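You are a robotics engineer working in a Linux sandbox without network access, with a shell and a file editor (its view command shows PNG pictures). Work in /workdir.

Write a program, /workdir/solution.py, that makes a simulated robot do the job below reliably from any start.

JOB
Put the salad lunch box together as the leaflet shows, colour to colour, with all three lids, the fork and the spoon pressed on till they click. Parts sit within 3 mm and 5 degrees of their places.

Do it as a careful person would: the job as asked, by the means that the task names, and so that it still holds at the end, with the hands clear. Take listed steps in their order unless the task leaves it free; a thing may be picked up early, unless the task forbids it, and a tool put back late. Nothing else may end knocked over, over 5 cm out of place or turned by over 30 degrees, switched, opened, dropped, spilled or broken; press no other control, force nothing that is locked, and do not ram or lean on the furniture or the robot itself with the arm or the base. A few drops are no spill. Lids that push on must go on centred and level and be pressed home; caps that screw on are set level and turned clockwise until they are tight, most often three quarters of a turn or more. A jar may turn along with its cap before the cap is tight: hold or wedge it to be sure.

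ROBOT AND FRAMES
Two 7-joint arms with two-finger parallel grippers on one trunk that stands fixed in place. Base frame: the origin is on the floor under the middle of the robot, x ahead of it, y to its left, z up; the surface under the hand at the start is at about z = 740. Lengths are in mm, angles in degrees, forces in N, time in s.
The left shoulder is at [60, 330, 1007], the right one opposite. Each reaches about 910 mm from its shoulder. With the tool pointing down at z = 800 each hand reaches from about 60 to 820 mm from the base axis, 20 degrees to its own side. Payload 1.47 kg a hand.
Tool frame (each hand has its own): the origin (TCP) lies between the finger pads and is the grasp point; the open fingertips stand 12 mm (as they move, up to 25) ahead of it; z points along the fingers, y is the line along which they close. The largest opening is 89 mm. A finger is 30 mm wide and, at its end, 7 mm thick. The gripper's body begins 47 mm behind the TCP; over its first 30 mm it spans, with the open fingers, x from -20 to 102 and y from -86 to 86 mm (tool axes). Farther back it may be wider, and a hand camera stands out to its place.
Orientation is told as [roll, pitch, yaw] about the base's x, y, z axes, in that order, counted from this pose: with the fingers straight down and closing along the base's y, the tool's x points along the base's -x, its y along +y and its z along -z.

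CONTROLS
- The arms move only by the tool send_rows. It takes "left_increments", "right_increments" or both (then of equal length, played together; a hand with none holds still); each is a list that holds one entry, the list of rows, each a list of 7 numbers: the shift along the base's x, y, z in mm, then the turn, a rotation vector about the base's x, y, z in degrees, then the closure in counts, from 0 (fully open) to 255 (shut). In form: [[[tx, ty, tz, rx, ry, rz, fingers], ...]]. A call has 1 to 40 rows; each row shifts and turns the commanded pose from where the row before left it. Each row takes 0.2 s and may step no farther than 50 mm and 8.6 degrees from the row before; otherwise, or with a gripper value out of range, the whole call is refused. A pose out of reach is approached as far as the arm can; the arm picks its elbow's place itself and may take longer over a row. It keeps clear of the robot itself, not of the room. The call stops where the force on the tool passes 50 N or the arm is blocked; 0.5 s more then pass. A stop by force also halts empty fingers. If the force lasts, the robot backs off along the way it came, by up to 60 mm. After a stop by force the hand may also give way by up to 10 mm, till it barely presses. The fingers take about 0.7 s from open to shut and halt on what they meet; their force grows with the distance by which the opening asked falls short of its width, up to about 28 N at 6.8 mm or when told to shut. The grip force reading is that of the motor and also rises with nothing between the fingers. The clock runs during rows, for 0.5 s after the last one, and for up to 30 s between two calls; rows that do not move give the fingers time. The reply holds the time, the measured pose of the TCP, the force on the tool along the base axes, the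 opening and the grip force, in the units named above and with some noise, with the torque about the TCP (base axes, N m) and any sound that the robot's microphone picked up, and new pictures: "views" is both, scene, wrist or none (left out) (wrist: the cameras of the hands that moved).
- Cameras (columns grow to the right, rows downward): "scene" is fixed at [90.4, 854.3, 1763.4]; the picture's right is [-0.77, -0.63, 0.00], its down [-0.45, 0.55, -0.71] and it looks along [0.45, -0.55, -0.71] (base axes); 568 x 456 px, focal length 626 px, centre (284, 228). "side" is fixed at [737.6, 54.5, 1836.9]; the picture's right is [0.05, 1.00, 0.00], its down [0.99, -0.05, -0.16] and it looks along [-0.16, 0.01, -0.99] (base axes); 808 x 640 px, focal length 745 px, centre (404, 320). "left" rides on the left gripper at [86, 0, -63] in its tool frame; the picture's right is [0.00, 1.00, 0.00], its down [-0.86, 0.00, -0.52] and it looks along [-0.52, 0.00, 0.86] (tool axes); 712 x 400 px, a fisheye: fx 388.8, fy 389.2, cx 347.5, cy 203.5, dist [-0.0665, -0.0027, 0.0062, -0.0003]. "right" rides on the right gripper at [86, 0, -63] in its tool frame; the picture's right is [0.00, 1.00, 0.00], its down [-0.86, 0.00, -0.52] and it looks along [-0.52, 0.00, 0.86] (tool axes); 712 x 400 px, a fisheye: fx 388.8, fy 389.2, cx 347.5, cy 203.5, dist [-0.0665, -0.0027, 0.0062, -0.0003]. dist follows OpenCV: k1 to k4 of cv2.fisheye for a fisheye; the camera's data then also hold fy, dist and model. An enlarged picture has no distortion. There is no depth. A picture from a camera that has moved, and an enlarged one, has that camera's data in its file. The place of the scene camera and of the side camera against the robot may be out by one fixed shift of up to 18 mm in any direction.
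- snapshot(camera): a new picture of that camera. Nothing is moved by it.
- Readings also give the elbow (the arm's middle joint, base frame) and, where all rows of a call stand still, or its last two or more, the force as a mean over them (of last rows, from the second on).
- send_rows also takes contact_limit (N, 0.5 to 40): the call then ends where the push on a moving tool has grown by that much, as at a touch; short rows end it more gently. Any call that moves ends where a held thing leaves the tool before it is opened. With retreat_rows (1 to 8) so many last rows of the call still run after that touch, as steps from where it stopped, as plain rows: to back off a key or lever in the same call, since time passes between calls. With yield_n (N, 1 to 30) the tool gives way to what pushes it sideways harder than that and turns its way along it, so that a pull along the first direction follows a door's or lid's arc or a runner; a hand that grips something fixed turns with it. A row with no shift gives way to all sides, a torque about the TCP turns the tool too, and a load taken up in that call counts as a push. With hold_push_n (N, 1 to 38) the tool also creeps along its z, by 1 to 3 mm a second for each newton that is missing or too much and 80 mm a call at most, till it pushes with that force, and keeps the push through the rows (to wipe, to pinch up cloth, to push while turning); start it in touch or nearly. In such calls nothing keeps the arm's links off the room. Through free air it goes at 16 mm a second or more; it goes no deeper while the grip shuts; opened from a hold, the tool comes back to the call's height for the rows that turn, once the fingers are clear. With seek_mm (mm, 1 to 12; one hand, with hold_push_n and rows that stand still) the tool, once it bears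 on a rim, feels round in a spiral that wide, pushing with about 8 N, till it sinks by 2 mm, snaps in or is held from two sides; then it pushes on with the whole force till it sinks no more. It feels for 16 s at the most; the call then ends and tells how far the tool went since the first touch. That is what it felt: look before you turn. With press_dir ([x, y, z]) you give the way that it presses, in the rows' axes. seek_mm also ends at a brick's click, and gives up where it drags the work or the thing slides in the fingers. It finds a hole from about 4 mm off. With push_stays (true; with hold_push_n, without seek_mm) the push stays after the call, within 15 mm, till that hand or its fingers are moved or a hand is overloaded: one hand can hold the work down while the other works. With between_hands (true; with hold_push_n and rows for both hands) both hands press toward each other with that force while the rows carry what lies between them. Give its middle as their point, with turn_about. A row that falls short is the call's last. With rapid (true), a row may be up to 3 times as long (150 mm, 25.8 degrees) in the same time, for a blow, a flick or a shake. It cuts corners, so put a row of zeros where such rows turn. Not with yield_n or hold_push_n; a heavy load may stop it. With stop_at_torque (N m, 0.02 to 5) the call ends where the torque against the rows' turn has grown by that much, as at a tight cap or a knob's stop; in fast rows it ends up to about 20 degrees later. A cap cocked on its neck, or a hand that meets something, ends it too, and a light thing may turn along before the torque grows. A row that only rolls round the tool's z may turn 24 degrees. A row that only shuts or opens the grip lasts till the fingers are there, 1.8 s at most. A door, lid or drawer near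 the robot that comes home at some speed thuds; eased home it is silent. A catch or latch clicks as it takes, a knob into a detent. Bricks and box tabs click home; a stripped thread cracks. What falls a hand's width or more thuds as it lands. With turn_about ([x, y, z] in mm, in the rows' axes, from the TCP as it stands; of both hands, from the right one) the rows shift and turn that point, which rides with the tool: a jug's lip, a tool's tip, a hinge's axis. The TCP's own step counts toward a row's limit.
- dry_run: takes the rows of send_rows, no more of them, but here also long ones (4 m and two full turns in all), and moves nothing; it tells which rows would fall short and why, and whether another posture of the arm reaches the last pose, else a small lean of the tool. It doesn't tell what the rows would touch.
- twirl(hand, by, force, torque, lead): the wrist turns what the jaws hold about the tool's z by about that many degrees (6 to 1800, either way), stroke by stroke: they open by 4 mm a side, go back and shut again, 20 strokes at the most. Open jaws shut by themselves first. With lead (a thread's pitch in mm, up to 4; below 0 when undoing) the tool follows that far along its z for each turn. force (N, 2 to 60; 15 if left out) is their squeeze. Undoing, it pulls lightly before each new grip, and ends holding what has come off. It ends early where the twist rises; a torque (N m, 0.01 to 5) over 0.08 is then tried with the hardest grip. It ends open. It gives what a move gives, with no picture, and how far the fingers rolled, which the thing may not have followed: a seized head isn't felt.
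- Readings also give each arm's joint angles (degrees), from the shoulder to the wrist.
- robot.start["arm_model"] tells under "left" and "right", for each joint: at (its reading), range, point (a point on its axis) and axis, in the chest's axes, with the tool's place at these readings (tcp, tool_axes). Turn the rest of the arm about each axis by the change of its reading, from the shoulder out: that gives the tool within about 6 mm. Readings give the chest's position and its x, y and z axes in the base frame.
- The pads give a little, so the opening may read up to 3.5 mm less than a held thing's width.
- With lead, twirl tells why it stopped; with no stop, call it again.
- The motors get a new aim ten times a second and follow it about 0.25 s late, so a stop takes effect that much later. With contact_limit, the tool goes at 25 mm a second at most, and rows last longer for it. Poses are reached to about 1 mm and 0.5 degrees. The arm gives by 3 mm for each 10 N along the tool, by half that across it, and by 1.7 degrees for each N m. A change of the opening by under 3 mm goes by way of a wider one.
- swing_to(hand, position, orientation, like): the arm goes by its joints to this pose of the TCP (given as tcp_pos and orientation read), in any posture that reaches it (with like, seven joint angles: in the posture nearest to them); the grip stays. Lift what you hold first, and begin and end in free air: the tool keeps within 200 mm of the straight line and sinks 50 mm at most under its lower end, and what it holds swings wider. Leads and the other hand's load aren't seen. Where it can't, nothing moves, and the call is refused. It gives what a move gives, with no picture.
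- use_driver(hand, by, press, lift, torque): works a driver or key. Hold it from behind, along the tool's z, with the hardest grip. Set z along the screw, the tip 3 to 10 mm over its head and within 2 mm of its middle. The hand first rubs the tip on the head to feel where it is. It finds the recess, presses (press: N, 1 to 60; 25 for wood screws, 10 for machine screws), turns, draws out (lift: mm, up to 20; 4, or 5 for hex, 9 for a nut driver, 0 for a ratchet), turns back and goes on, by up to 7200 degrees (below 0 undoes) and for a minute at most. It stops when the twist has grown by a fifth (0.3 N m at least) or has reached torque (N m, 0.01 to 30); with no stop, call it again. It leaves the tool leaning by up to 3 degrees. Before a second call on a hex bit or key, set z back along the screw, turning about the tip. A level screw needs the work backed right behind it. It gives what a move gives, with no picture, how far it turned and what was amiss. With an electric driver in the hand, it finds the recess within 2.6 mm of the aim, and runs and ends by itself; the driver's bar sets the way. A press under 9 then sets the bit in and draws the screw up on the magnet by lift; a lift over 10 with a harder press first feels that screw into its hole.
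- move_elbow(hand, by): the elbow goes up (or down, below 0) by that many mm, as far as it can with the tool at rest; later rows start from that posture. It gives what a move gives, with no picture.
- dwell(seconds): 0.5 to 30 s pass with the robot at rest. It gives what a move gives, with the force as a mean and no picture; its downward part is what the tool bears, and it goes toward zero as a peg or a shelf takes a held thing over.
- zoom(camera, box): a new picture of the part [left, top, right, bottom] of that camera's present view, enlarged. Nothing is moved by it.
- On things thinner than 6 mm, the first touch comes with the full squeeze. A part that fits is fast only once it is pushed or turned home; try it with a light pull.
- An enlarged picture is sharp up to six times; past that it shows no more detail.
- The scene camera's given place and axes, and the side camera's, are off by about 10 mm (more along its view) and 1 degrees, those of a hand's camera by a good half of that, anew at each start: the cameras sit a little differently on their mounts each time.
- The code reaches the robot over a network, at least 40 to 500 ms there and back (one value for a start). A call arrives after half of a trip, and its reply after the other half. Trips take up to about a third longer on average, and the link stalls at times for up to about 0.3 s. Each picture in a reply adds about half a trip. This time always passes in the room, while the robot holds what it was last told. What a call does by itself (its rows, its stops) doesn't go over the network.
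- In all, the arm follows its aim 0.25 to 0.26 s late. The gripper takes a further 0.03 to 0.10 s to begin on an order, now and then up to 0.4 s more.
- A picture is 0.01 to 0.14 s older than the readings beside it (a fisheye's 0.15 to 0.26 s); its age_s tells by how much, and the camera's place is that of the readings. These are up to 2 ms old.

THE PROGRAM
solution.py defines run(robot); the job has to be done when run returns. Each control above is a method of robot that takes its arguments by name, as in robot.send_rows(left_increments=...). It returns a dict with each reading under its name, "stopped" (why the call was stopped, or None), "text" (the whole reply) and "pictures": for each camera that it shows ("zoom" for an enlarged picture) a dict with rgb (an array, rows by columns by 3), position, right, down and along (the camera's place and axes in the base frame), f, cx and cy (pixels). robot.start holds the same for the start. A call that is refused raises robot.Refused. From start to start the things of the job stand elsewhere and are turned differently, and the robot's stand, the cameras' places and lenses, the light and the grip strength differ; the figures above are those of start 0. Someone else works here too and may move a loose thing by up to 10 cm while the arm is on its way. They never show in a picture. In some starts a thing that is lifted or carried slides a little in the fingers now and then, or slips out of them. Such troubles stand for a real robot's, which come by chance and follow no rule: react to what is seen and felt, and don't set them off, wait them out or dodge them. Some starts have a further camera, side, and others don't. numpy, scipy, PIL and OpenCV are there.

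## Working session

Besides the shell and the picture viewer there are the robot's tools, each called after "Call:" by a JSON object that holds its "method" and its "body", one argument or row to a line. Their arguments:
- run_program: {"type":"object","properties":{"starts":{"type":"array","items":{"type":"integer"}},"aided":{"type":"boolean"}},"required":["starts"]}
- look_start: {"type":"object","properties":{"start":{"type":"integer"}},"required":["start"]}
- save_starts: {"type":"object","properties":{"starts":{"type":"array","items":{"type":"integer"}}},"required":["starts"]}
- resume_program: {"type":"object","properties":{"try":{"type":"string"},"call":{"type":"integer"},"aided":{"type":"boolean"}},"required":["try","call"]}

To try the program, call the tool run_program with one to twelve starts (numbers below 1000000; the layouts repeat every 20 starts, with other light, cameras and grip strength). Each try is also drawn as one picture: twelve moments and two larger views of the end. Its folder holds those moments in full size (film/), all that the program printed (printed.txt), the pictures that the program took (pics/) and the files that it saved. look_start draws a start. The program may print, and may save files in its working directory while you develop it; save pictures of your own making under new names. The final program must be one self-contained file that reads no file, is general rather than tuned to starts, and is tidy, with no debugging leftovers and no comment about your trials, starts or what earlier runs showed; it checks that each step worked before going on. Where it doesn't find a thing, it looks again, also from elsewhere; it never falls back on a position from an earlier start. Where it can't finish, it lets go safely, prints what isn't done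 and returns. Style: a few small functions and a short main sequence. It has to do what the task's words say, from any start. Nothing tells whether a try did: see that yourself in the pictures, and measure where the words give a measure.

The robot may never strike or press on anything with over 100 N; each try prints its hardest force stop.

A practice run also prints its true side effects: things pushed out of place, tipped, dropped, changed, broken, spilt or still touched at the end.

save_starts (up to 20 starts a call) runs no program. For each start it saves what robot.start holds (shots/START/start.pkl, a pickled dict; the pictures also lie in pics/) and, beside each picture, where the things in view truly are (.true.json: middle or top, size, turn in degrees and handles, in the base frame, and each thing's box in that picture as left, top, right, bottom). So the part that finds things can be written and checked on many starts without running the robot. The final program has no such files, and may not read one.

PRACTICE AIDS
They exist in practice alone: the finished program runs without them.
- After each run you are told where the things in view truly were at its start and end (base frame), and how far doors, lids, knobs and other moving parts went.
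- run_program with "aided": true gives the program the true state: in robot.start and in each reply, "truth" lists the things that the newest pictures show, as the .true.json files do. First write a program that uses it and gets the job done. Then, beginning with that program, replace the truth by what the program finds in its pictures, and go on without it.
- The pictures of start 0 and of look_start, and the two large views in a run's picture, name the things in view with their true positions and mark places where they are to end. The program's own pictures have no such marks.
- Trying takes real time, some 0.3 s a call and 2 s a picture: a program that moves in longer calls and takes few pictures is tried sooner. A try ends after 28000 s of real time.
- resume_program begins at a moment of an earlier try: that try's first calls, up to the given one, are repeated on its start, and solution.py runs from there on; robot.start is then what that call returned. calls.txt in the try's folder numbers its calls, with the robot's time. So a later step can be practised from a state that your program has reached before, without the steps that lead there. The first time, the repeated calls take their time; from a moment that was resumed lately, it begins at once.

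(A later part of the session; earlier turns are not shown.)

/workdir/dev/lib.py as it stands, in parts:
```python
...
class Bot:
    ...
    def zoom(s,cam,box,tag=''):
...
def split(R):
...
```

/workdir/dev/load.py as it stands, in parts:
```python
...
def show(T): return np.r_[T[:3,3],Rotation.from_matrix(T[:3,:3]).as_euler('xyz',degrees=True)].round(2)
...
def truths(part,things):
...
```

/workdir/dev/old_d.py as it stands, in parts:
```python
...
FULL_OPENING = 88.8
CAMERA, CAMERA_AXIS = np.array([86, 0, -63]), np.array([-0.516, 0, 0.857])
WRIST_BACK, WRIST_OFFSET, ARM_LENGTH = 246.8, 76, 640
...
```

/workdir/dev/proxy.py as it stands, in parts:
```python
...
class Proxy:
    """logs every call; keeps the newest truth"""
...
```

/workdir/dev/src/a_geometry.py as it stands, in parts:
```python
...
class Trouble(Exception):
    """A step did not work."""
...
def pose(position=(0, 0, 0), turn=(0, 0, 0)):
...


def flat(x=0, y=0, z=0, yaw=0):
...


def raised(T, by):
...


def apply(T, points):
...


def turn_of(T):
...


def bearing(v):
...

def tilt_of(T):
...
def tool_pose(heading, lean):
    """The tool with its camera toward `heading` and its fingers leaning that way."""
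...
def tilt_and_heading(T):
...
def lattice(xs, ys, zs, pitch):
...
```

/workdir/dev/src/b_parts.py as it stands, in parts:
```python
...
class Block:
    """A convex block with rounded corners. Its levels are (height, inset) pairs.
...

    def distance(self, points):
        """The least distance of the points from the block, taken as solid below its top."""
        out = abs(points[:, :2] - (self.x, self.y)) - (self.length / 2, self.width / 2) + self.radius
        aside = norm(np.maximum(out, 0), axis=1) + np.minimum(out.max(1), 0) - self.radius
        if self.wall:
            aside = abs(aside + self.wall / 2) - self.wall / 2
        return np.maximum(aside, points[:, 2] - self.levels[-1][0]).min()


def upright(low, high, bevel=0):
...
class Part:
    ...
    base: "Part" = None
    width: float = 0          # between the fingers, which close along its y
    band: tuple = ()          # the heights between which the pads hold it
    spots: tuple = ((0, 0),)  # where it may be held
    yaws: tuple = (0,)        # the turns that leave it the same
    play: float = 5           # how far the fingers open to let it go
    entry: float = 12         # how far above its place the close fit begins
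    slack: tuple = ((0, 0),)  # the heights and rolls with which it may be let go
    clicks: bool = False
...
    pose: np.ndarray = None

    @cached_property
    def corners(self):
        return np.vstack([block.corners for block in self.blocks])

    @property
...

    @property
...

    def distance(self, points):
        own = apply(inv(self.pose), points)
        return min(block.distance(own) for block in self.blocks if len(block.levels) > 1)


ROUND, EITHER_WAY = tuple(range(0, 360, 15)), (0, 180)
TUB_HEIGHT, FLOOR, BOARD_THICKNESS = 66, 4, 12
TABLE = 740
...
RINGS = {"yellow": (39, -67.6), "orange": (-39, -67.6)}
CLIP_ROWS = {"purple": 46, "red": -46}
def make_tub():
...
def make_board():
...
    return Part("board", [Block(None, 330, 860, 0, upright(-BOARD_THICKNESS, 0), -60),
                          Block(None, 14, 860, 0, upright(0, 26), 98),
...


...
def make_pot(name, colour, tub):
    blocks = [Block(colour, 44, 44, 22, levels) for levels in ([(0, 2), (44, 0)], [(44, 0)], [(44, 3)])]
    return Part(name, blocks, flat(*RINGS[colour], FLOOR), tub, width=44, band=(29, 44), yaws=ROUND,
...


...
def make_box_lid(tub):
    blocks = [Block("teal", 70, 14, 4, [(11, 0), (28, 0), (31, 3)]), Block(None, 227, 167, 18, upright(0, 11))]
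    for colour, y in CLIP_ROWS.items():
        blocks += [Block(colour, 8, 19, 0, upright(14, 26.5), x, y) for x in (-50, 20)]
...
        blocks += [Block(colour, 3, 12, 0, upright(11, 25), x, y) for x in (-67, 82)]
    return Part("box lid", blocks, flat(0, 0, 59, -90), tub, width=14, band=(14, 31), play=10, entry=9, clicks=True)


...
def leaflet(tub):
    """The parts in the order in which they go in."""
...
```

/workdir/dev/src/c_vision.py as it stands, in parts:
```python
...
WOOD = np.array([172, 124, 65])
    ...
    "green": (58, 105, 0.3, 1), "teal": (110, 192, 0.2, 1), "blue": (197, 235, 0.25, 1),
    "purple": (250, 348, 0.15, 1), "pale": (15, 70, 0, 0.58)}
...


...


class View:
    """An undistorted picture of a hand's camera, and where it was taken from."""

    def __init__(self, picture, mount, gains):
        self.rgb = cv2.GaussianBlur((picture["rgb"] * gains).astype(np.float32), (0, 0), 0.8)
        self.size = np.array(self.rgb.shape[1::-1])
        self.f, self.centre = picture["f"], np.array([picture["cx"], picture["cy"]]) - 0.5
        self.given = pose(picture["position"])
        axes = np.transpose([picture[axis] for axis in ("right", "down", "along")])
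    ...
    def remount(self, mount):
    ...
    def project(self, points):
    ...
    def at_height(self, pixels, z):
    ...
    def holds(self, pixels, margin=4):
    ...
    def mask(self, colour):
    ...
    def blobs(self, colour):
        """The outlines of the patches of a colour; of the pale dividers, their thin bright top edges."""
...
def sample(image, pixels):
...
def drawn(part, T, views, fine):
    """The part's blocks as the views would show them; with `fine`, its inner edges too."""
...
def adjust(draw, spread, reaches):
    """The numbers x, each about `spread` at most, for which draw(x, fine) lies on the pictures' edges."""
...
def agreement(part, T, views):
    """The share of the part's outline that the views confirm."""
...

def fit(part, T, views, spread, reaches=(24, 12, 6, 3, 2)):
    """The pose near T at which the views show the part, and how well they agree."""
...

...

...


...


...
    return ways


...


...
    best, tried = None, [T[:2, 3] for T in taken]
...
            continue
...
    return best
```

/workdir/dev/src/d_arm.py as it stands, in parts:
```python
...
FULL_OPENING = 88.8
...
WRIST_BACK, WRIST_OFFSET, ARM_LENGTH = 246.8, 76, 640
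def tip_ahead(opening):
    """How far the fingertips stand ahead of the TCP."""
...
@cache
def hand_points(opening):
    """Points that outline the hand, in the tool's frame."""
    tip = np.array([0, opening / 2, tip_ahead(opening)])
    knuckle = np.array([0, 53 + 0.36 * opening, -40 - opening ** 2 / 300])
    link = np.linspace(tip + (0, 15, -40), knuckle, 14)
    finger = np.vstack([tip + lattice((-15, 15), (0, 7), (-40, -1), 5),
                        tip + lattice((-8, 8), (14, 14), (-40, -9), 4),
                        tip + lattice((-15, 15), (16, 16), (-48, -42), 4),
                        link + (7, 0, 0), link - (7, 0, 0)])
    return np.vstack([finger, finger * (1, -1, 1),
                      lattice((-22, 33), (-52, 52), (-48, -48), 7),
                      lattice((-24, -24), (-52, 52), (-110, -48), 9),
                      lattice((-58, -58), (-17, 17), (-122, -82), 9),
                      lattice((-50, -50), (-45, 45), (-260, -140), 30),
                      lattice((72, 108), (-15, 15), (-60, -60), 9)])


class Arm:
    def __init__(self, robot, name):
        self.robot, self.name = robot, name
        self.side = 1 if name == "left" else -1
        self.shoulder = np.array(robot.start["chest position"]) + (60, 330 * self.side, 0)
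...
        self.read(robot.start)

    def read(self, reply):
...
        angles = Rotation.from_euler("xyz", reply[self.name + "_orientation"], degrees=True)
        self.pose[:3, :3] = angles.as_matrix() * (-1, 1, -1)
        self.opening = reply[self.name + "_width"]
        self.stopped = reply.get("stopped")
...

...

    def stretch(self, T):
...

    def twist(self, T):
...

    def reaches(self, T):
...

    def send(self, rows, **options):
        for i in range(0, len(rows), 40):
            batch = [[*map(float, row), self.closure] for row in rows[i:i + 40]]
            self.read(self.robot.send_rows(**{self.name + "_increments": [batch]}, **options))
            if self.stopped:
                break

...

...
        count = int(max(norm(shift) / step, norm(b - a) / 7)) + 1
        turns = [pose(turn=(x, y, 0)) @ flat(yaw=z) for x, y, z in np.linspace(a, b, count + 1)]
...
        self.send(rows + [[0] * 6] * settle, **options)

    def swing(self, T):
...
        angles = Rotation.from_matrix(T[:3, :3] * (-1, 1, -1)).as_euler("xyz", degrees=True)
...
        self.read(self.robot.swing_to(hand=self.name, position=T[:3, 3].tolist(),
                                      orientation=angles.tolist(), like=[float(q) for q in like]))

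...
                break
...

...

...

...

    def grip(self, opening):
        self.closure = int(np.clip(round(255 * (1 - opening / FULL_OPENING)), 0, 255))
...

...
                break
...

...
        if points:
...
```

```bash
cd /workdir/dev/src; python3 - <<'E'
s=open('b_parts.py').read()
s=s.replace("""        blocks += [Block(colour, 3, 12, 0""","""        blocks += [Block(colour, 8, 13, 0, upright(11, 18), x, y) for x in (-50, 20)]
        blocks += [Block(colour, 3, 12, 0""")
s=s.replace("""    def distance(self, points):
        own =""","""    @property
    def points(self):
        return apply(self.pose, self.corners)

    @property
    def place(self):
        return self.base.pose @ self.goal

    def distance(self, points):
        own =""")
s=s.replace("    clicks: bool = False\n","    clicks: bool = False\n    rolls: bool = False       # it may lie on its side\n").replace("yaws=ROUND, entry=8)","yaws=ROUND,\n                entry=8, rolls=True)")
open('b_parts.py','w').write(s)
s=open('c_vision.py').read()
s=s[:s.index('def fit(')]+'''def fit(part, T, views, spread, reaches=(24, 12, 6, 3, 2)):
    """The pose near T at which the views show the part, and how well they agree."""
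    pivot = flat(z=np.mean(part.band or 0))

    def moved(x):
        return T @ pivot @ pose(x[:3], x[3:]) @ inv(pivot)

    found = moved(adjust(lambda x, fine: drawn(part, moved(x), views, fine), spread, reaches))
    return found, agreement(part, found, views)


def guesses(part, view, ground):
    """Rough poses from the patches that have the part's colour and about its size."""
    key = part.blocks[0]
    corners = np.vstack([block.corners for block in part.blocks if block.colour == key.colour])
    length, height = np.ptp(corners, axis=0)[:2].max(), np.ptp(key.corners[:, 2])
    level = key.levels[-1][0] if key.colour == "pale" else key.corners[:, 2].mean()
    for blob in view.blobs(key.colour):
        (x, y), sides, yaw = cv2.minAreaRect(view.at_height(blob, ground + level)[:, :2].astype(np.float32))
        if 0.7 * length < max(sides) < 1.25 * length + height and 200 < x < 900 and abs(y) < 750:
            yield flat(x, y, ground, yaw + 90 * ((sides[0] < sides[1]) != (key.length < key.width)))


def attitudes(part):
    """The ways in which a part may lie that look alike at a glance."""
    ways = [flat()] if len(part.yaws) > 1 else [flat(), flat(yaw=180)]
    if part.rolls:
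        middle = flat(z=part.width / 2)
        ways += [middle @ flat(yaw=yaw) @ pose(turn=(0, 90, 0)) @ inv(middle) for yaw in range(0, 360, 45)]
    return ways


def filled(part, T, views):
    """The share of the part's inside that has its colour."""
    key = part.blocks[0]
    inside = apply(T, (key.corners + key.corners.mean(0)) / 2)
    return np.mean([sample(view.mask(key.colour), view.project(inside)[None]) for view in views])


def recognise(part, views, ground, taken=()):
    """The pose at which two or more of the views show the part, away from the taken ones, or None."""
    best, least, tried = None, 0.35, [T[:2, 3] for T in taken]
    for guess in [T for view in views for T in guesses(part, view, ground)]:
        showing = [view for view in views if view.holds(view.project(guess[:3, 3]), 25)][:4]
        if len(showing) < 2 or any(norm(guess[:2, 3] - at) < 15 for at in tried):
            continue
        tried.append(guess[:2, 3])
        for way in attitudes(part):
            T, score = fit(part, guess @ way, showing, (10, 10, 10, 3, 3, 10), (30, 16, 8, 4, 3, 2))
            score *= 0.5 + 0.5 * filled(part, T, showing)
            if score > least and all(norm(T[:3, 3] - other[:3, 3]) > 15 for other in taken):
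                best, least = T, score
    return best


'''
open('c_vision.py','w').write(s)
s=open('d_arm.py').read()
s=s.replace("CAMERA, CAMERA_AXIS = np.array([86, 0, -63]), np.array([-0.516, 0, 0.857])","CAMERA = pose((86, 0, -63), (0, -31.1, 0)) @ flat(yaw=90)")
s=s.replace("def hand_points","@cache\ndef hand_points")
s=s[:s.index('class Arm')]+'''class Arm:
    def __init__(self, robot, name):
        self.robot, self.name = robot, name
        self.side = 1 if name == "left" else -1
        self.shoulder = np.array(robot.start["chest position"]) + (60, 330 * self.side, 0)
        self.lens = robot.start["pictures"][name]
        self.mount, self.bias, self.gains = np.zeros(6), np.zeros(3), None
        self.closure, self.clicks, self.parked = 0, 0, False
        self.read(robot.start)

    def read(self, reply):
        self.pose = pose(self.bias + reply[self.name + "_tcp_pos"])
        angles = Rotation.from_euler("xyz", reply[self.name + "_orientation"], degrees=True)
        self.pose[:3, :3] = angles.as_matrix() * (-1, 1, -1)
        self.opening = reply[self.name + "_width"]
        self.stopped = reply.get("stopped")
        heard = [line for line in reply.get("text", "").splitlines() if line.startswith("heard")]
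        self.clicks += sum("snap" in line or "click" in line for line in heard)

    def wrist(self, T):
        return T[:3, 3] - WRIST_BACK * T[:3, 2] - self.shoulder

    def stretch(self, T):
        """The length of arm that this tool pose needs."""
        along = self.wrist(T) @ T[:3, 2]
        return np.hypot(along, norm(self.wrist(T) - along * T[:3, 2]) - WRIST_OFFSET)

    def twist(self, T):
        return tilt_and_heading(T)[2] - bearing(self.wrist(T))

    def reaches(self, T):
        return (230 < self.stretch(T) < ARM_LENGTH and self.wrist(T)[0] > 190
                and abs(self.twist(T)) < 135 and abs(tilt_and_heading(T)[2]) < 170)

    def send(self, rows, **options):
        for i in range(0, len(rows), 40):
            batch = [[*map(float, row), self.closure] for row in rows[i:i + 40]]
            self.read(self.robot.send_rows(**{self.name + "_increments": [batch]}, **options))
            if self.stopped:
                break

    def rest(self, rows=3, **options):
        self.send([[0] * 6] * rows, **options)

    def move(self, T, step=30, settle=2, **options):
        """Go to the pose in a straight line."""
        shift = T[:3, 3] - self.pose[:3, 3]
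        a, b = tilt_and_heading(self.pose), tilt_and_heading(T)
        count = int(max(norm(shift) / step, norm(b - a) / 7)) + 1
        turns = [pose(turn=(x, y, 0)) @ flat(yaw=z) for x, y, z in np.linspace(a, b, count + 1)]
        rows = [[*shift / count, *turn_of(q @ inv(p))] for p, q in zip(turns, turns[1:])]
        self.send(rows + [[0] * 6] * settle, **options)

    def swing(self, T):
        """Go to the pose by the joints, into a posture with the elbow up."""
        angles = Rotation.from_matrix(T[:3, :3] * (-1, 1, -1)).as_euler("xyz", degrees=True)
        like = [-self.side * bearing(self.wrist(T)), 20, 0, 90, 0, 60, self.side * self.twist(T)]
        self.read(self.robot.swing_to(hand=self.name, position=T[:3, 3].tolist(),
                                      orientation=angles.tolist(), like=[float(q) for q in like]))

    def align(self, T):
        """Correct the pose in small steps till it is right."""
        for _ in range(6):
            if norm((T - self.pose)[:2, 3]) < 0.35 and norm(turn_of(T @ inv(self.pose))) < 0.4:
                break
            self.move(T, step=3)

    def sink(self, z, step, limit):
        """Go straight down to the height, or till the hand is pushed that hard. Gives what is left of the way."""
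        way = self.pose[2, 3] - z
        count = int(max(way, 0) / step) + 1
        self.send([[0, 0, -way / count, 0, 0, 0]] * count + [[0] * 6] * 2, contact_limit=limit)
        return self.pose[2, 3] - z

    def rise(self, z):
        """Go straight up to the height, slowly at first."""
        steps = np.diff(np.minimum(np.cumsum([0, 4, 6, 10, 15, 20] + [25] * 12), z - self.pose[2, 3]))
        self.send([[0, 0, step, 0, 0, 0] for step in steps if step > 0] + [[0] * 6])

    def press(self, force):
        self.rest(10, hold_push_n=force, press_dir=[0, 0, -1])

    def grip(self, opening):
        self.closure = int(np.clip(round(255 * (1 - opening / FULL_OPENING)), 0, 255))
        self.rest(2)

    def aim(self, point, distance, lean, turn=0):
        """Bring the camera to look at the point."""
        for more in range(0, 60, 4):
            T = tool_pose(bearing(point - self.shoulder), lean + more) @ flat(yaw=turn)
            T[:3, 3] = point - apply(T @ CAMERA, (0, -0.12 * distance, distance))
            if self.stretch(T) < ARM_LENGTH - 15:
                break
        self.swing(T)
        self.grip(FULL_OPENING)

    def look(self, *points, margin=25):
        """An enlarged picture of the points; without any, of the middle of the camera's view."""
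        size, centre = np.array(self.lens["rgb"].shape[1::-1]), (self.lens["cx"], self.lens["cy"])
        middle, half = size / 2, size[1] / 2
        if points:
            seen = apply(inv(self.pose @ CAMERA), np.vstack(points))
            aside = norm(seen[:, :2], axis=1, keepdims=True) + 1e-9
            pixels = centre + self.lens["f"] * np.arctan2(aside, seen[:, 2:]) * seen[:, :2] / aside
            half = min(half, np.ptp(pixels, axis=0).max() / 2 + self.lens["f"] * margin / norm(seen.mean(0)))
            middle = np.clip((pixels.min(0) + pixels.max(0)) / 2, half, size - half)
        box = np.r_[middle - half, middle + half].round().tolist()
        picture = self.robot.zoom(camera=self.name, box=box)["pictures"]["zoom"]
        if self.gains is None:
            self.gains = white_balance(picture["rgb"])
        return View(picture, self.mount, self.gains)


'''
open('d_arm.py','w').write(s)
s=open('c_vision.py').read()
s=s.replace("class View:",'''def white_balance(rgb):
    """The gains that give the wood in the picture its usual colour."""
    hue, saturation, value = cv2.split(cv2.cvtColor(rgb.astype(np.float32), cv2.COLOR_RGB2HSV))
    wood = (hue > 15) & (hue < 50) & (saturation > 0.35) & (value > 0.6 * np.median(value))
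    return WOOD / np.median(rgb[wood], axis=0) if wood.mean() > 0.1 else np.ones(3)


class View:''')
open('c_vision.py','w').write(s)
E
cat > e_plan.py <<'E'
# ---------------------------------------------------------------- planning

@dataclass
class Way:
    """How the hand meets a part that lies at, or is to come to, some pose."""
    cost: float
    offset: np.ndarray  # the part as it is held there, in the frame of that pose
    opening: float


@dataclass
class Plan:
    cost: float
    arm: Arm
    grasp: np.ndarray  # the tool in the part's frame
    pick: Way
    put: Way


def cheapest(options):
    return min(options, key=lambda option: option.cost, default=None)


@cache
def grasps(part):
    """The tool poses, in the part's frame, at which the pads cover its band, each with a cost."""
    found = []
    headings = [0] if len(part.yaws) > 1 else EITHER_WAY
    for lean, (x, y), heading in product(range(-30, 61, 10), part.spots, headings):
        T = tool_pose(0, lean)
        pad = apply(T, lattice((-14, 14), (0, 0), (-38, 0), 2) + (0, 0, tip_ahead(part.width)))
        lowest = pad[:, 2].min()
        middle = pad[pad[:, 2] < lowest + np.ptp(part.band), 0].mean()
        cost = max(lean, -3 * lean) / 5 + (lean / 15) ** 2 + abs(x - part.spots[0][0]) / 4
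        found.append((cost, flat(x, y, part.band[0] - lowest, heading) @ flat(-middle) @ T))
    return sorted(found, key=lambda grasp: grasp[0])


def clearance(T, opening, things):
    points = apply(T, hand_points(opening))
    return min(thing.distance(points) for thing in things)


def near(things, T):
    return [thing for thing in things if thing.distance(T[None, :3, 3]) < 150]


def best_way(arm, part, grasp, at, things, openings, slack=((0, 0),), yaws=None):
    """The best way within reach, and clear of the things, to have the part at that pose."""
    best = None
    for (lift, roll), yaw in product(slack, yaws or part.yaws):
        edge = abs(np.sin(np.radians(roll))) * part.width / 2
        offset = flat(z=lift + edge, yaw=yaw) @ pose(turn=(roll, 0, 0))
        T = at @ offset @ grasp
        if arm.reaches(T) and arm.reaches(raised(T, max(CARRY_HEIGHT - at[2, 3], 30))):
            cost = lift + abs(roll) + abs(arm.twist(T)) / 30 + max(0, arm.stretch(T) - 600) / 4
            for i, opening in enumerate(openings):
                if best is None or cost + 5 * i < best.cost:
                    room = clearance(T, opening, things)
                    if room > 0.6:
                        best = cheapest(filter(None, [best, Way(cost + 5 * i + 12 / room, offset, opening)]))
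    return best


def pick_way(arm, part, grasp, at, things):
    return best_way(arm, part, grasp, at, near(things, at), (part.width + 22, part.width + 8))


def best_plan(arms, part, start, end, things, slack=((0, 0),)):
    """The best hand and grasp to take the part from one pose to the other, or None."""
    best = None
    for (cost, grasp), arm in product(grasps(part), arms):
        cost += max(0, -arm.side * (start[1, 3] - end[1, 3]) - 100) / 5
        if best is None or cost < best.cost:
            put = best_way(arm, part, grasp, end, near(things, end), [part.width + part.play], slack)
            pick = put and pick_way(arm, part, grasp, start, things)
            if pick:
                best = cheapest(filter(None, [best, Plan(cost + pick.cost + put.cost, arm, grasp, pick, put)]))
    return best


def levelled(part, T):
    """The pose without the slight tilt that is only noise; a lying part with its y level."""
    pivot = flat(z=np.mean(part.band or 0))
    if tilt_of(T) < 4.5:
        return flat(*(T @ pivot)[:3, 3], bearing(T[:3, 0])) @ inv(pivot)
    return T @ flat(yaw=bearing(T[2])) if part.yaws == ROUND else T


def misfit(part):
    """How far the part is from its place, in mm and degrees."""
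    error = inv(part.place) @ part.pose
    turned = tilt_of(error) if part.yaws == ROUND else min(norm(turn_of(error @ flat(yaw=y))) for y in part.yaws)
    return norm(error[:3, 3]), turned


E
cat > f_job.py <<'E'
# --------------------------------------------------------------------- job

class Job:
    def __init__(self, robot):
        self.arms = [Arm(robot, "left"), Arm(robot, "right")]
        self.troubles = (Trouble, robot.Refused)
        self.tub, self.board = make_tub(), make_board()
        self.parts = leaflet(self.tub)

    def other(self, arm):
        return self.arms[arm is self.arms[0]]

    def things(self, but):
        return [thing for thing in (self.tub, self.board, *self.parts) if thing is not but and thing.pose is not None]

    def park(self, arm):
        """Put the hand aside, where its camera watches the tub."""
        if not arm.parked:
            watched = self.tub.pose[:3, 3] + (0, 0, TUB_HEIGHT)
            eye = watched + (-200, 440 * arm.side, 330)
            T = tool_pose(bearing(watched - eye), 80)
            T[:3, 3] = eye - (T @ CAMERA)[:3, 3]
            arm.rise(SWING_HEIGHT)
            arm.swing(T)
            arm.grip(FULL_OPENING)
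            arm.parked = True

    def use(self, arm):
        self.park(self.other(arm))
        arm.parked = False
        arm.rise(SWING_HEIGHT)

    # ---- looking

    def survey(self):
        """Look over the table, set both cameras right on the tub and find the parts."""
        views = {arm: [] for arm in self.arms}
        for arm in self.arms:
            arm.aim(np.array([570, 400 * arm.side, TABLE]), 450, 31)
        for arm in self.arms:
            for y, lean in ((130, 50), (130, 20), (400, 20), (400, 50)):
                arm.aim(np.array([580, y * arm.side + 20, TABLE]), 450, lean)
                views[arm].append(arm.look())
        every = [view for arm in self.arms for view in views[arm]]
        found = recognise(self.tub, every, TABLE + BOARD_THICKNESS, least=0.05)
        if found is None:
            raise Trouble("the tub is not to be seen")
        self.tub.pose = flat(*found[:3, 3], bearing(found[:3, 0]))
        self.calibrate(views)
        self.board.pose = self.tub.pose
        for part in self.parts:
            self.identify(part, every)

    def calibrate(self, views):
        """Find how the cameras sit on their mounts from views of the tub from all sides."""
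        close = {arm: [] for arm in self.arms}
        for arm in self.arms:
            self.use(arm)
            biases = []
            for distance, lean, turn in ((300, 10, 100), (250, 20, 0), (300, 10, -100), (260, 60, 0)):
                arm.aim(self.tub.pose[:3, 3] + (0, 0, 40), distance, lean, turn)
                close[arm].append(arm.look(self.tub.points))
                biases.append((close[arm][-1].given - arm.pose @ CAMERA)[:3, 3])
            arm.bias = np.mean(biases, axis=0)
            self.park(arm)
            close[arm].append(arm.look(self.tub.points, margin=40))
            close[arm] += [view for view in views[arm] if view.holds(view.project(self.tub.pose[:3, 3]))]

        def draw(x, fine):
            for arm, mount in zip(self.arms, (x[:6], x[6:12])):
                for view in close[arm] + views[arm]:
                    view.remount(mount)
            return drawn(self.tub, self.tub.pose @ flat(*x[12:]), sum(close.values(), []), fine)

        x = adjust(draw, [6, 6, 6, 1, 1, 1] * 2 + [20, 20, 20, 5], (60, 40, 24, 12, 6, 3, 2, 2))
        draw(x, False)
        self.arms[0].mount, self.arms[1].mount = x[:6], x[6:12]
        self.tub.pose = self.tub.pose @ flat(*x[12:])
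        if min(agreement(self.tub, self.tub.pose, close[arm]) for arm in self.arms) < 0.4:
            raise Trouble("the cameras could not be set right")

    def identify(self, part, views):
        twins = [thing.pose for thing in self.things(part) if thing.name == part.name]
        found = recognise(part, views, self.board.pose[2, 3], twins)
        if found is not None:
            part.pose = levelled(part, found)
        return found is not None

    def search(self, part):
        """Look for the part where it was last seen, then all over the table."""
        spots = [apply(self.board.pose, (x, y, 0)) for x in (-100, -260) for y in (0, 330, -330)]
        if part.pose is not None:
            spots.insert(0, np.r_[part.pose[:2, 3], self.board.pose[2, 3]])
        for spot in spots:
            arm = min(self.arms, key=lambda arm: norm(spot - arm.shoulder) + 100 * arm.parked)
            self.use(arm)
            views = []
            for lean, turn in ((50, 0), (20, 40), (20, -40)):
                arm.aim(spot, 360, lean, turn)
                views.append(arm.look())
            if self.identify(part, views):
                return
        raise Trouble(f"the {part.name} is not to be seen")

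    def track(self, part, views, spread):
        """Refine the part's pose; False if the views do not show it about where it was."""
        found, score = fit(part, part.pose, views, spread)
        if score > 0.25:
            part.pose = found
        return score > 0.25

    # ---- handling

    def plan(self, part):
        """A plan that takes the part to its place, or else to a free spot from where one does."""
        things = self.things(part)
        plan = best_plan(self.arms, part, part.pose, part.place, things, part.slack)
        if plan:
            return plan, None
        front = apply(self.board.pose, (-235 - np.ptp(part.corners[:, 1]) / 2, 0, -BOARD_THICKNESS))
        spots = [flat(*front + (0, y, 0), bearing(part.place[:3, 0])) for y in range(-400, 401, 50)]
        footprint = lattice(*zip(part.corners.min(0), part.corners.max(0) * (1, 1, 0)), 15)
        for spot in sorted(spots, key=lambda spot: norm((spot - part.pose)[:2, 3])):
            if (all(thing.distance(apply(spot, footprint)) > 20 for thing in things if thing is not self.board)
                    and best_plan(self.arms, part, spot, part.place, things, part.slack)):
                plan = best_plan(self.arms, part, part.pose, spot, things)
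                if plan:
                    return plan, spot
        raise Trouble(f"there is no way to take the {part.name}")

    def pick(self, part, plan):
        """Take the part up. Gives the tool's pose in the part's frame."""
        arm = plan.arm
        self.use(arm)
        T = part.pose @ plan.pick.offset @ plan.grasp
        above = [raised(T, z - T[2, 3]) for z in range(SWING_HEIGHT, CARRY_HEIGHT - 1, -10)]
        arm.swing(next((T for T in above if arm.reaches(T)), above[-1]))
        arm.grip(FULL_OPENING)
        if not self.track(part, [arm.look(part.points)], (5, 5, 0.3, 0.3, 0.3, 3)):
            raise Trouble(f"the {part.name} is no longer where it was")
        part.pose = levelled(part, part.pose)
        way = pick_way(arm, part, plan.grasp, part.pose, self.things(part))
        if way is None:
            raise Trouble(f"there is no room to take the {part.name}")
        part.pose = part.pose @ way.offset
        T = part.pose @ plan.grasp
        arm.grip(way.opening)
        arm.move(raised(T, CARRY_HEIGHT - part.pose[2, 3]))
        arm.move(raised(T, 25), step=5, contact_limit=5)
        if not arm.stopped:
            arm.move(T, step=3, contact_limit=4)
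        if arm.pose[2, 3] > T[2, 3] + 3:
            raise Trouble(f"the hand met something above the {part.name}")
        arm.grip(0)
        self.check_hold(part, arm)
        grasp = plan.grasp @ pose((inv(T) @ arm.pose)[:3, 3] * (1, 0, 1))
        arm.rise(arm.pose[2, 3] + CARRY_HEIGHT - part.points[:, 2].min())
        self.check_hold(part, arm)
        return grasp

    def check_hold(self, part, arm):
        if not max(part.width - 4, 1.5) < arm.opening < part.width + 3:
            raise Trouble(f"the {part.name} is not in the hand")

    def carry(self, part, arm, grasp, to):
        """Bring the held part over that pose."""
        T = raised(to, CARRY_HEIGHT - to[2, 3]) @ grasp
        arm.move(T, settle=4)
        if not arm.stopped and norm((T - arm.pose)[:3, 3]) > 15:
            arm.rise(SWING_HEIGHT)
            arm.swing(raised(T, 20))
            arm.move(T, settle=4)
        part.pose = arm.pose @ inv(grasp)
        self.check_hold(part, arm)

    def let_go(self, part, arm):
        arm.grip(part.width + part.play)
        arm.rise(SWING_HEIGHT)
        arm.grip(FULL_OPENING)

    def set_down(self, part, arm, grasp, spot):
        self.carry(part, arm, grasp, spot)
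        arm.move(raised(spot, 15) @ grasp, step=5, contact_limit=4)
        arm.sink((spot @ grasp)[2, 3] - 2, 2, 3)
        part.pose = spot
        self.let_go(part, arm)

    def insert(self, part, plan, grasp):
        """Measure the held part and its base, and lower the one into the other; again if it catches."""
        arm, base, way = plan.arm, part.base, plan.put
        for _ in range(6):
            self.carry(part, arm, grasp, part.place @ way.offset)
            views = [eye.look(part.points, base.points) for eye in (arm, self.other(arm))]
            if not (self.track(base, views, ON_THE_BOARD) or self.identify(base, views)):
                raise Trouble(f"the {base.name} is no longer where it was")
            self.track(part, views, IN_THE_HAND)
            grasp = inv(part.pose) @ arm.pose
            way = best_way(arm, part, grasp, part.place, near(self.things(part), part.place), [way.opening],
                           part.slack, [bearing(way.offset[:3, 0])]) or way
            T = part.place @ way.offset @ grasp
            arm.move(raised(T, arm.pose[2, 3] - T[2, 3]), step=10)
            arm.move(raised(T, part.entry + 3), step=5, contact_limit=4)
            if not arm.stopped:
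                arm.align(raised(T, part.entry + 3))
                if arm.sink(T[2, 3] - 1, 2, 5) < 4:
                    self.check_hold(part, arm)
                    return
            arm.rise(T[2, 3] + CARRY_HEIGHT - part.place[2, 3])
        raise Trouble(f"the {part.name} does not go in")

    def seated(self, part, arm):
        views = [eye.look(part.base.points) for eye in (arm, self.other(arm))]
        self.track(part.base, views, ON_THE_BOARD)
        part.pose = part.place
        seen = self.track(part, views[:1], (2, 2, 0.5, 0.5, 0.5, 2))
        off, turned = misfit(part)
        return seen and off < 3 and turned < 5

    def install(self, part):
        for attempt in range(6):
            try:
                if attempt or part.pose is None:
                    self.search(part)
                plan, spot = self.plan(part)
                arm, clicks = plan.arm, plan.arm.clicks
                grasp = self.pick(part, plan)
                if spot is not None:
                    self.set_down(part, arm, grasp, spot @ plan.put.offset)
                    continue
                self.insert(part, plan, grasp)
                if part.clicks and arm.clicks == clicks:
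                    arm.press(12)
                self.let_go(part, arm)
                print("SEATED", part.name, self.seated(part, arm), arm.clicks - clicks, misfit(part))
                part.pose = part.place
                return
            except self.troubles as trouble:
                print(trouble)
        raise Trouble(f"the {part.name} is not in its place")


def run(robot):
    job = Job(robot)
    job.survey()
    for part in job.parts:
        job.install(part)
E
python3 - <<'E'
s=open('c_vision.py').read()
s=s.replace("def recognise(part, views, ground, taken=()):","def recognise(part, views, ground, taken=(), least=0.35):").replace("best, least, tried = None, 0.35, [","best, tried = None, [")
s=s.replace('''"pale": (15, 70, 0, 0.58)}
''','''"pale": (15, 70, 0, 0.58)}
# How far a part may have shifted along, and turned about, its x, y and z since it was last seen.
ON_THE_BOARD = (5, 5, 0.01, 0.01, 0.01, 2)
IN_THE_HAND = (3, 0.3, 3, 0.3, 3, 0.3)
''')
open('c_vision.py','w').write(s)
s=open('b_parts.py').read()
s=s.replace("RINGS = {","TABLE = 740\nCARRY_HEIGHT, SWING_HEIGHT = TABLE + 120, TABLE + 200  # of a held part's foot; of the TCP\nRINGS = {")
s=s.replace('''    """The board and its back rail, about the tub's place on it."""''','''    """The board, its back rail and the table under it, about the tub's place."""''').replace("upright(0, 26), 98)])","upright(0, 26), 98),\n                          Block(None, 3000, 3000, 0, upright(-50, -BOARD_THICKNESS))])")
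open('b_parts.py','w').write(s)
E
cat > /workdir/dev/wrap.py <<'E'
"""runs the sources with logging of every fit against the truth"""
exec(open('/workdir/dev/load.py').read())
from proxy import Proxy
import traceback,shutil
REC=dict(views=[],fits=[]); ROB=[None]; DEPTH=[0]
def hook(owner,name):
    def deco(f):
        old=owner[name] if isinstance(owner,dict) else getattr(owner,name)
        new=lambda *a,**k:f(old,*a,**k)
        owner.__setitem__(name,new) if isinstance(owner,dict) else setattr(owner,name,new)
    return deco
@hook(Arm,'look')
def _(old,arm,*a,**k):
    v=old(arm,*a,**k); v.id=len(REC['views']); r=ROB[0]; v.truth=r.last.get('truth'); pic=dict(r.last['pictures']['zoom']); del pic['rgb']
    REC['views'].append(dict(call=r.n,cam=arm.name,pic=pic,truth=v.truth,tool=arm.pose,opening=arm.opening,gains=arm.gains)); return v
def err(part,T,views):
    ts=[t for v in views for t in truths(part,v.truth)]
    if not ts or T is None: return ''
    mid=np.ptp(part.corners[:,2])/2; c=apply(T,(0,0,mid)); t,tilt=min(ts,key=lambda t:norm(t[0][:3,3]-T[:3,3]))
    dy=0 if part.yaws==ROUND else (bearing(T[:3,0])-bearing(t[:3,0])+180/len(part.yaws))%(360/len(part.yaws))-180/len(part.yaws)
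    return f"err {(c-apply(t,(0,0,mid))).round(1)} yaw {dy:.1f} tilt {tilt_of(T):.1f}/{tilt}"
@hook(globals(),'fit')
def _(old,part,T,views,spread,*a,**k):
    F,s=old(part,T,views,spread,*a,**k)
    if not DEPTH[0]:
        REC['fits'].append(dict(name=part.name,T=T,F=F,views=[v.id for v in views],spread=spread,score=s))
        print(f" fit{len(REC['fits'])-1} {part.name} v{[v.id for v in views]} s={s:.2f} d={show(inv(T)@F).round(1)}",err(part,F,views))
    return F,s
@hook(globals(),'recognise')
def _(old,part,views,*a,**k):
    DEPTH[0]+=1; t=time.process_time(); F=old(part,views,*a,**k); DEPTH[0]-=1
    REC['fits'].append(dict(name=part.name,T=None,F=F,views=[v.id for v in views]))
    print(f" rec{len(REC['fits'])-1} {part.name}",None if F is None else show(F).round(0),err(part,F,views),f"{time.process_time()-t:.1f}s"); return F
@hook(Job,'calibrate')
def _(old,job,*a):
    try: old(job,*a)
    finally: REC['mount']={a.name:a.mount for a in job.arms}; print(' cal',job.arms[0].mount,job.arms[1].mount,show(job.tub.pose))
@hook(Job,'plan')
def _(old,job,part,*a,**k):
    t=time.process_time(); p,spot=r=old(job,part,*a,**k)
    print(f"== {part.name} {p.arm.name} cost {p.cost:.0f} lean {180-tilt_of(p.grasp):.0f} put {show(p.put.offset)[2:].round(0)} stage {None if spot is None else spot[:2,3].round(0)} {time.process_time()-t:.1f}s"); return r
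def main(robot,body=None):
    ROB[0]=r=Proxy(robot); shutil.copytree('/workdir/dev/src','src',dirs_exist_ok=True)
    try: (body or run)(r)
    except BaseException: traceback.print_exc(file=sys.stdout)
    finally: pickle.dump(REC,open('rec.pkl','wb'))
E
cat > /workdir/solution.py <<'E'
import sys; sys.path.insert(0,'/workdir/dev')
from wrap import main as run
E
cd /workdir; python3 -c "
exec(open('dev/load.py').read()); print(CAMERA)"
```

```text
[[  0.    -0.86  -0.52  86.  ]
 [  1.     0.     0.     0.  ]
 [  0.    -0.52   0.86 -63.  ]
 [  0.     0.     0.     1.  ]]
```

Call:
{"method": "run_program", "body": {
  "starts": [2,6],
  "aided": true
}}

```text
start 2: the program ran to its end; ended at 529 s after 337 calls; force stops 0; side effects: none; picture: runs/012_start2/film.png
truly, at the start (base frame, mm): freezer pack middle [702.0, 282.0, 761.0], turned 0.0 degrees; freezer pack middle [702.0, 364.0, 761.0], turned 0.0 degrees; drain grid middle [539.0, 474.0, 765.0], turned -19.0 degrees; long divider middle [679.0, -50.0, 778.0], turned -90.0 degrees; short divider middle [667.0, 477.0, 778.0], turned 0.0 degrees; dressing pot middle [710.0, 432.0, 774.0], turned -167.0 degrees; crouton pot middle [428.0, 159.0, 762.0], turned -81.0 degrees; dressing lid middle [388.0, 43.0, 747.0], turned -38.0 degrees; crouton lid middle [484.0, 293.0, 759.0], turned 159.0 degrees; lunch box lid middle [623.0, -281.0, 767.0], turned 146.0 degrees; lunch fork middle [479.0, 149.0, 764.0], turned -90.0 degrees; lunch spoon middle [479.0, -31.0, 764.0], turned -90.0 degrees; lunch board middle [617.0, 112.0, 759.0], turned -90.0 degrees; lunch tub middle [677.0, 112.0, 785.0], turned -90.0 degrees
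truly, at the end (base frame, mm): freezer pack middle [643.0, 152.0, 765.0], turned -90.0 degrees; freezer pack middle [711.0, 148.0, 767.0], turned -89.0 degrees; drain grid middle [540.0, 193.0, 797.0], turned -1.0 degrees; long divider middle [679.0, -50.0, 778.0], turned -90.0 degrees; short divider middle [667.0, 477.0, 778.0], turned 0.0 degrees; dressing pot middle [710.0, 432.0, 774.0], turned -167.0 degrees; crouton pot middle [421.0, 161.0, 762.0], turned -82.0 degrees; dressing lid middle [388.0, 43.0, 747.0], turned -38.0 degrees; crouton lid middle [484.0, 293.0, 759.0], turned 159.0 degrees; lunch box lid middle [623.0, -281.0, 767.0], turned 146.0 degrees; lunch fork middle [441.0, 143.0, 754.0], turned -135.0 degrees; lunch spoon middle [479.0, -31.0, 764.0], turned -90.0 degrees; lunch board middle [617.0, 112.0, 759.0], turned -90.0 degrees; lunch tub middle [677.0, 112.0, 785.0], turned -90.0 degrees; lunch leaflet middle [907.0, 68.0, 873.0], turned -91.0 degrees

start 6: the program ran to its end; ended at 240 s after 157 calls; force stops 0; side effects: lb grid is still touched; picture: runs/012_start6/film.png
truly, at the start (base frame, mm): freezer pack middle [752.0, 282.0, 761.0], turned 0.0 degrees; freezer pack middle [752.0, 364.0, 761.0], turned 0.0 degrees; drain grid middle [592.0, 479.0, 765.0], turned 69.0 degrees; long divider middle [729.0, -53.0, 778.0], turned -90.0 degrees; short divider middle [717.0, 477.0, 778.0], turned 0.0 degrees; dressing pot middle [484.0, 293.0, 768.0], turned 68.0 degrees; crouton pot middle [444.0, 193.0, 762.0], turned 7.0 degrees; dressing lid middle [592.0, 97.0, 759.0], turned -90.0 degrees; crouton lid middle [592.0, 12.0, 759.0], turned -90.0 degrees; lunch box lid middle [707.0, -224.0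, 767.0], turned 68.0 degrees; lunch fork middle [529.0, 149.0, 764.0], turned -90.0 degrees; lunch spoon middle [529.0, -31.0, 764.0], turned -90.0 degrees; lunch board middle [667.0, 112.0, 759.0], turned -90.0 degrees; lunch tub middle [727.0, 112.0, 785.0], turned -90.0 degrees
truly, at the end (base frame, mm): freezer pack middle [694.0, 149.0, 767.0], turned -90.0 degrees; freezer pack middle [761.0, 155.0, 765.0], turned -91.0 degrees; drain grid middle [731.0, 157.0, 923.0], turned -90.0 degrees; long divider middle [729.0, -53.0, 778.0], turned -90.0 degrees; short divider middle [717.0, 477.0, 778.0], turned 0.0 degrees; dressing pot middle [484.0, 293.0, 768.0], turned 68.0 degrees; crouton pot middle [444.0, 193.0, 762.0], turned 7.0 degrees; dressing lid middle [592.0, 97.0, 759.0], turned -90.0 degrees; crouton lid middle [592.0, 12.0, 759.0], turned -90.0 degrees; lunch box lid middle [707.0, -224.0, 767.0], turned 68.0 degrees; lunch fork middle [529.0, 149.0, 764.0], turned -90.0 degrees; lunch spoon middle [529.0, -31.0, 764.0], turned -90.0 degrees; lunch tub middle [727.0, 112.0, 785.0], turned -90.0 degrees; lunch board middle [667.0, 112.0, 759.0], turned -90.0 degrees; lunch leaflet middle [949.0, 129.0, 873.0], turned -90.0 degrees
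```

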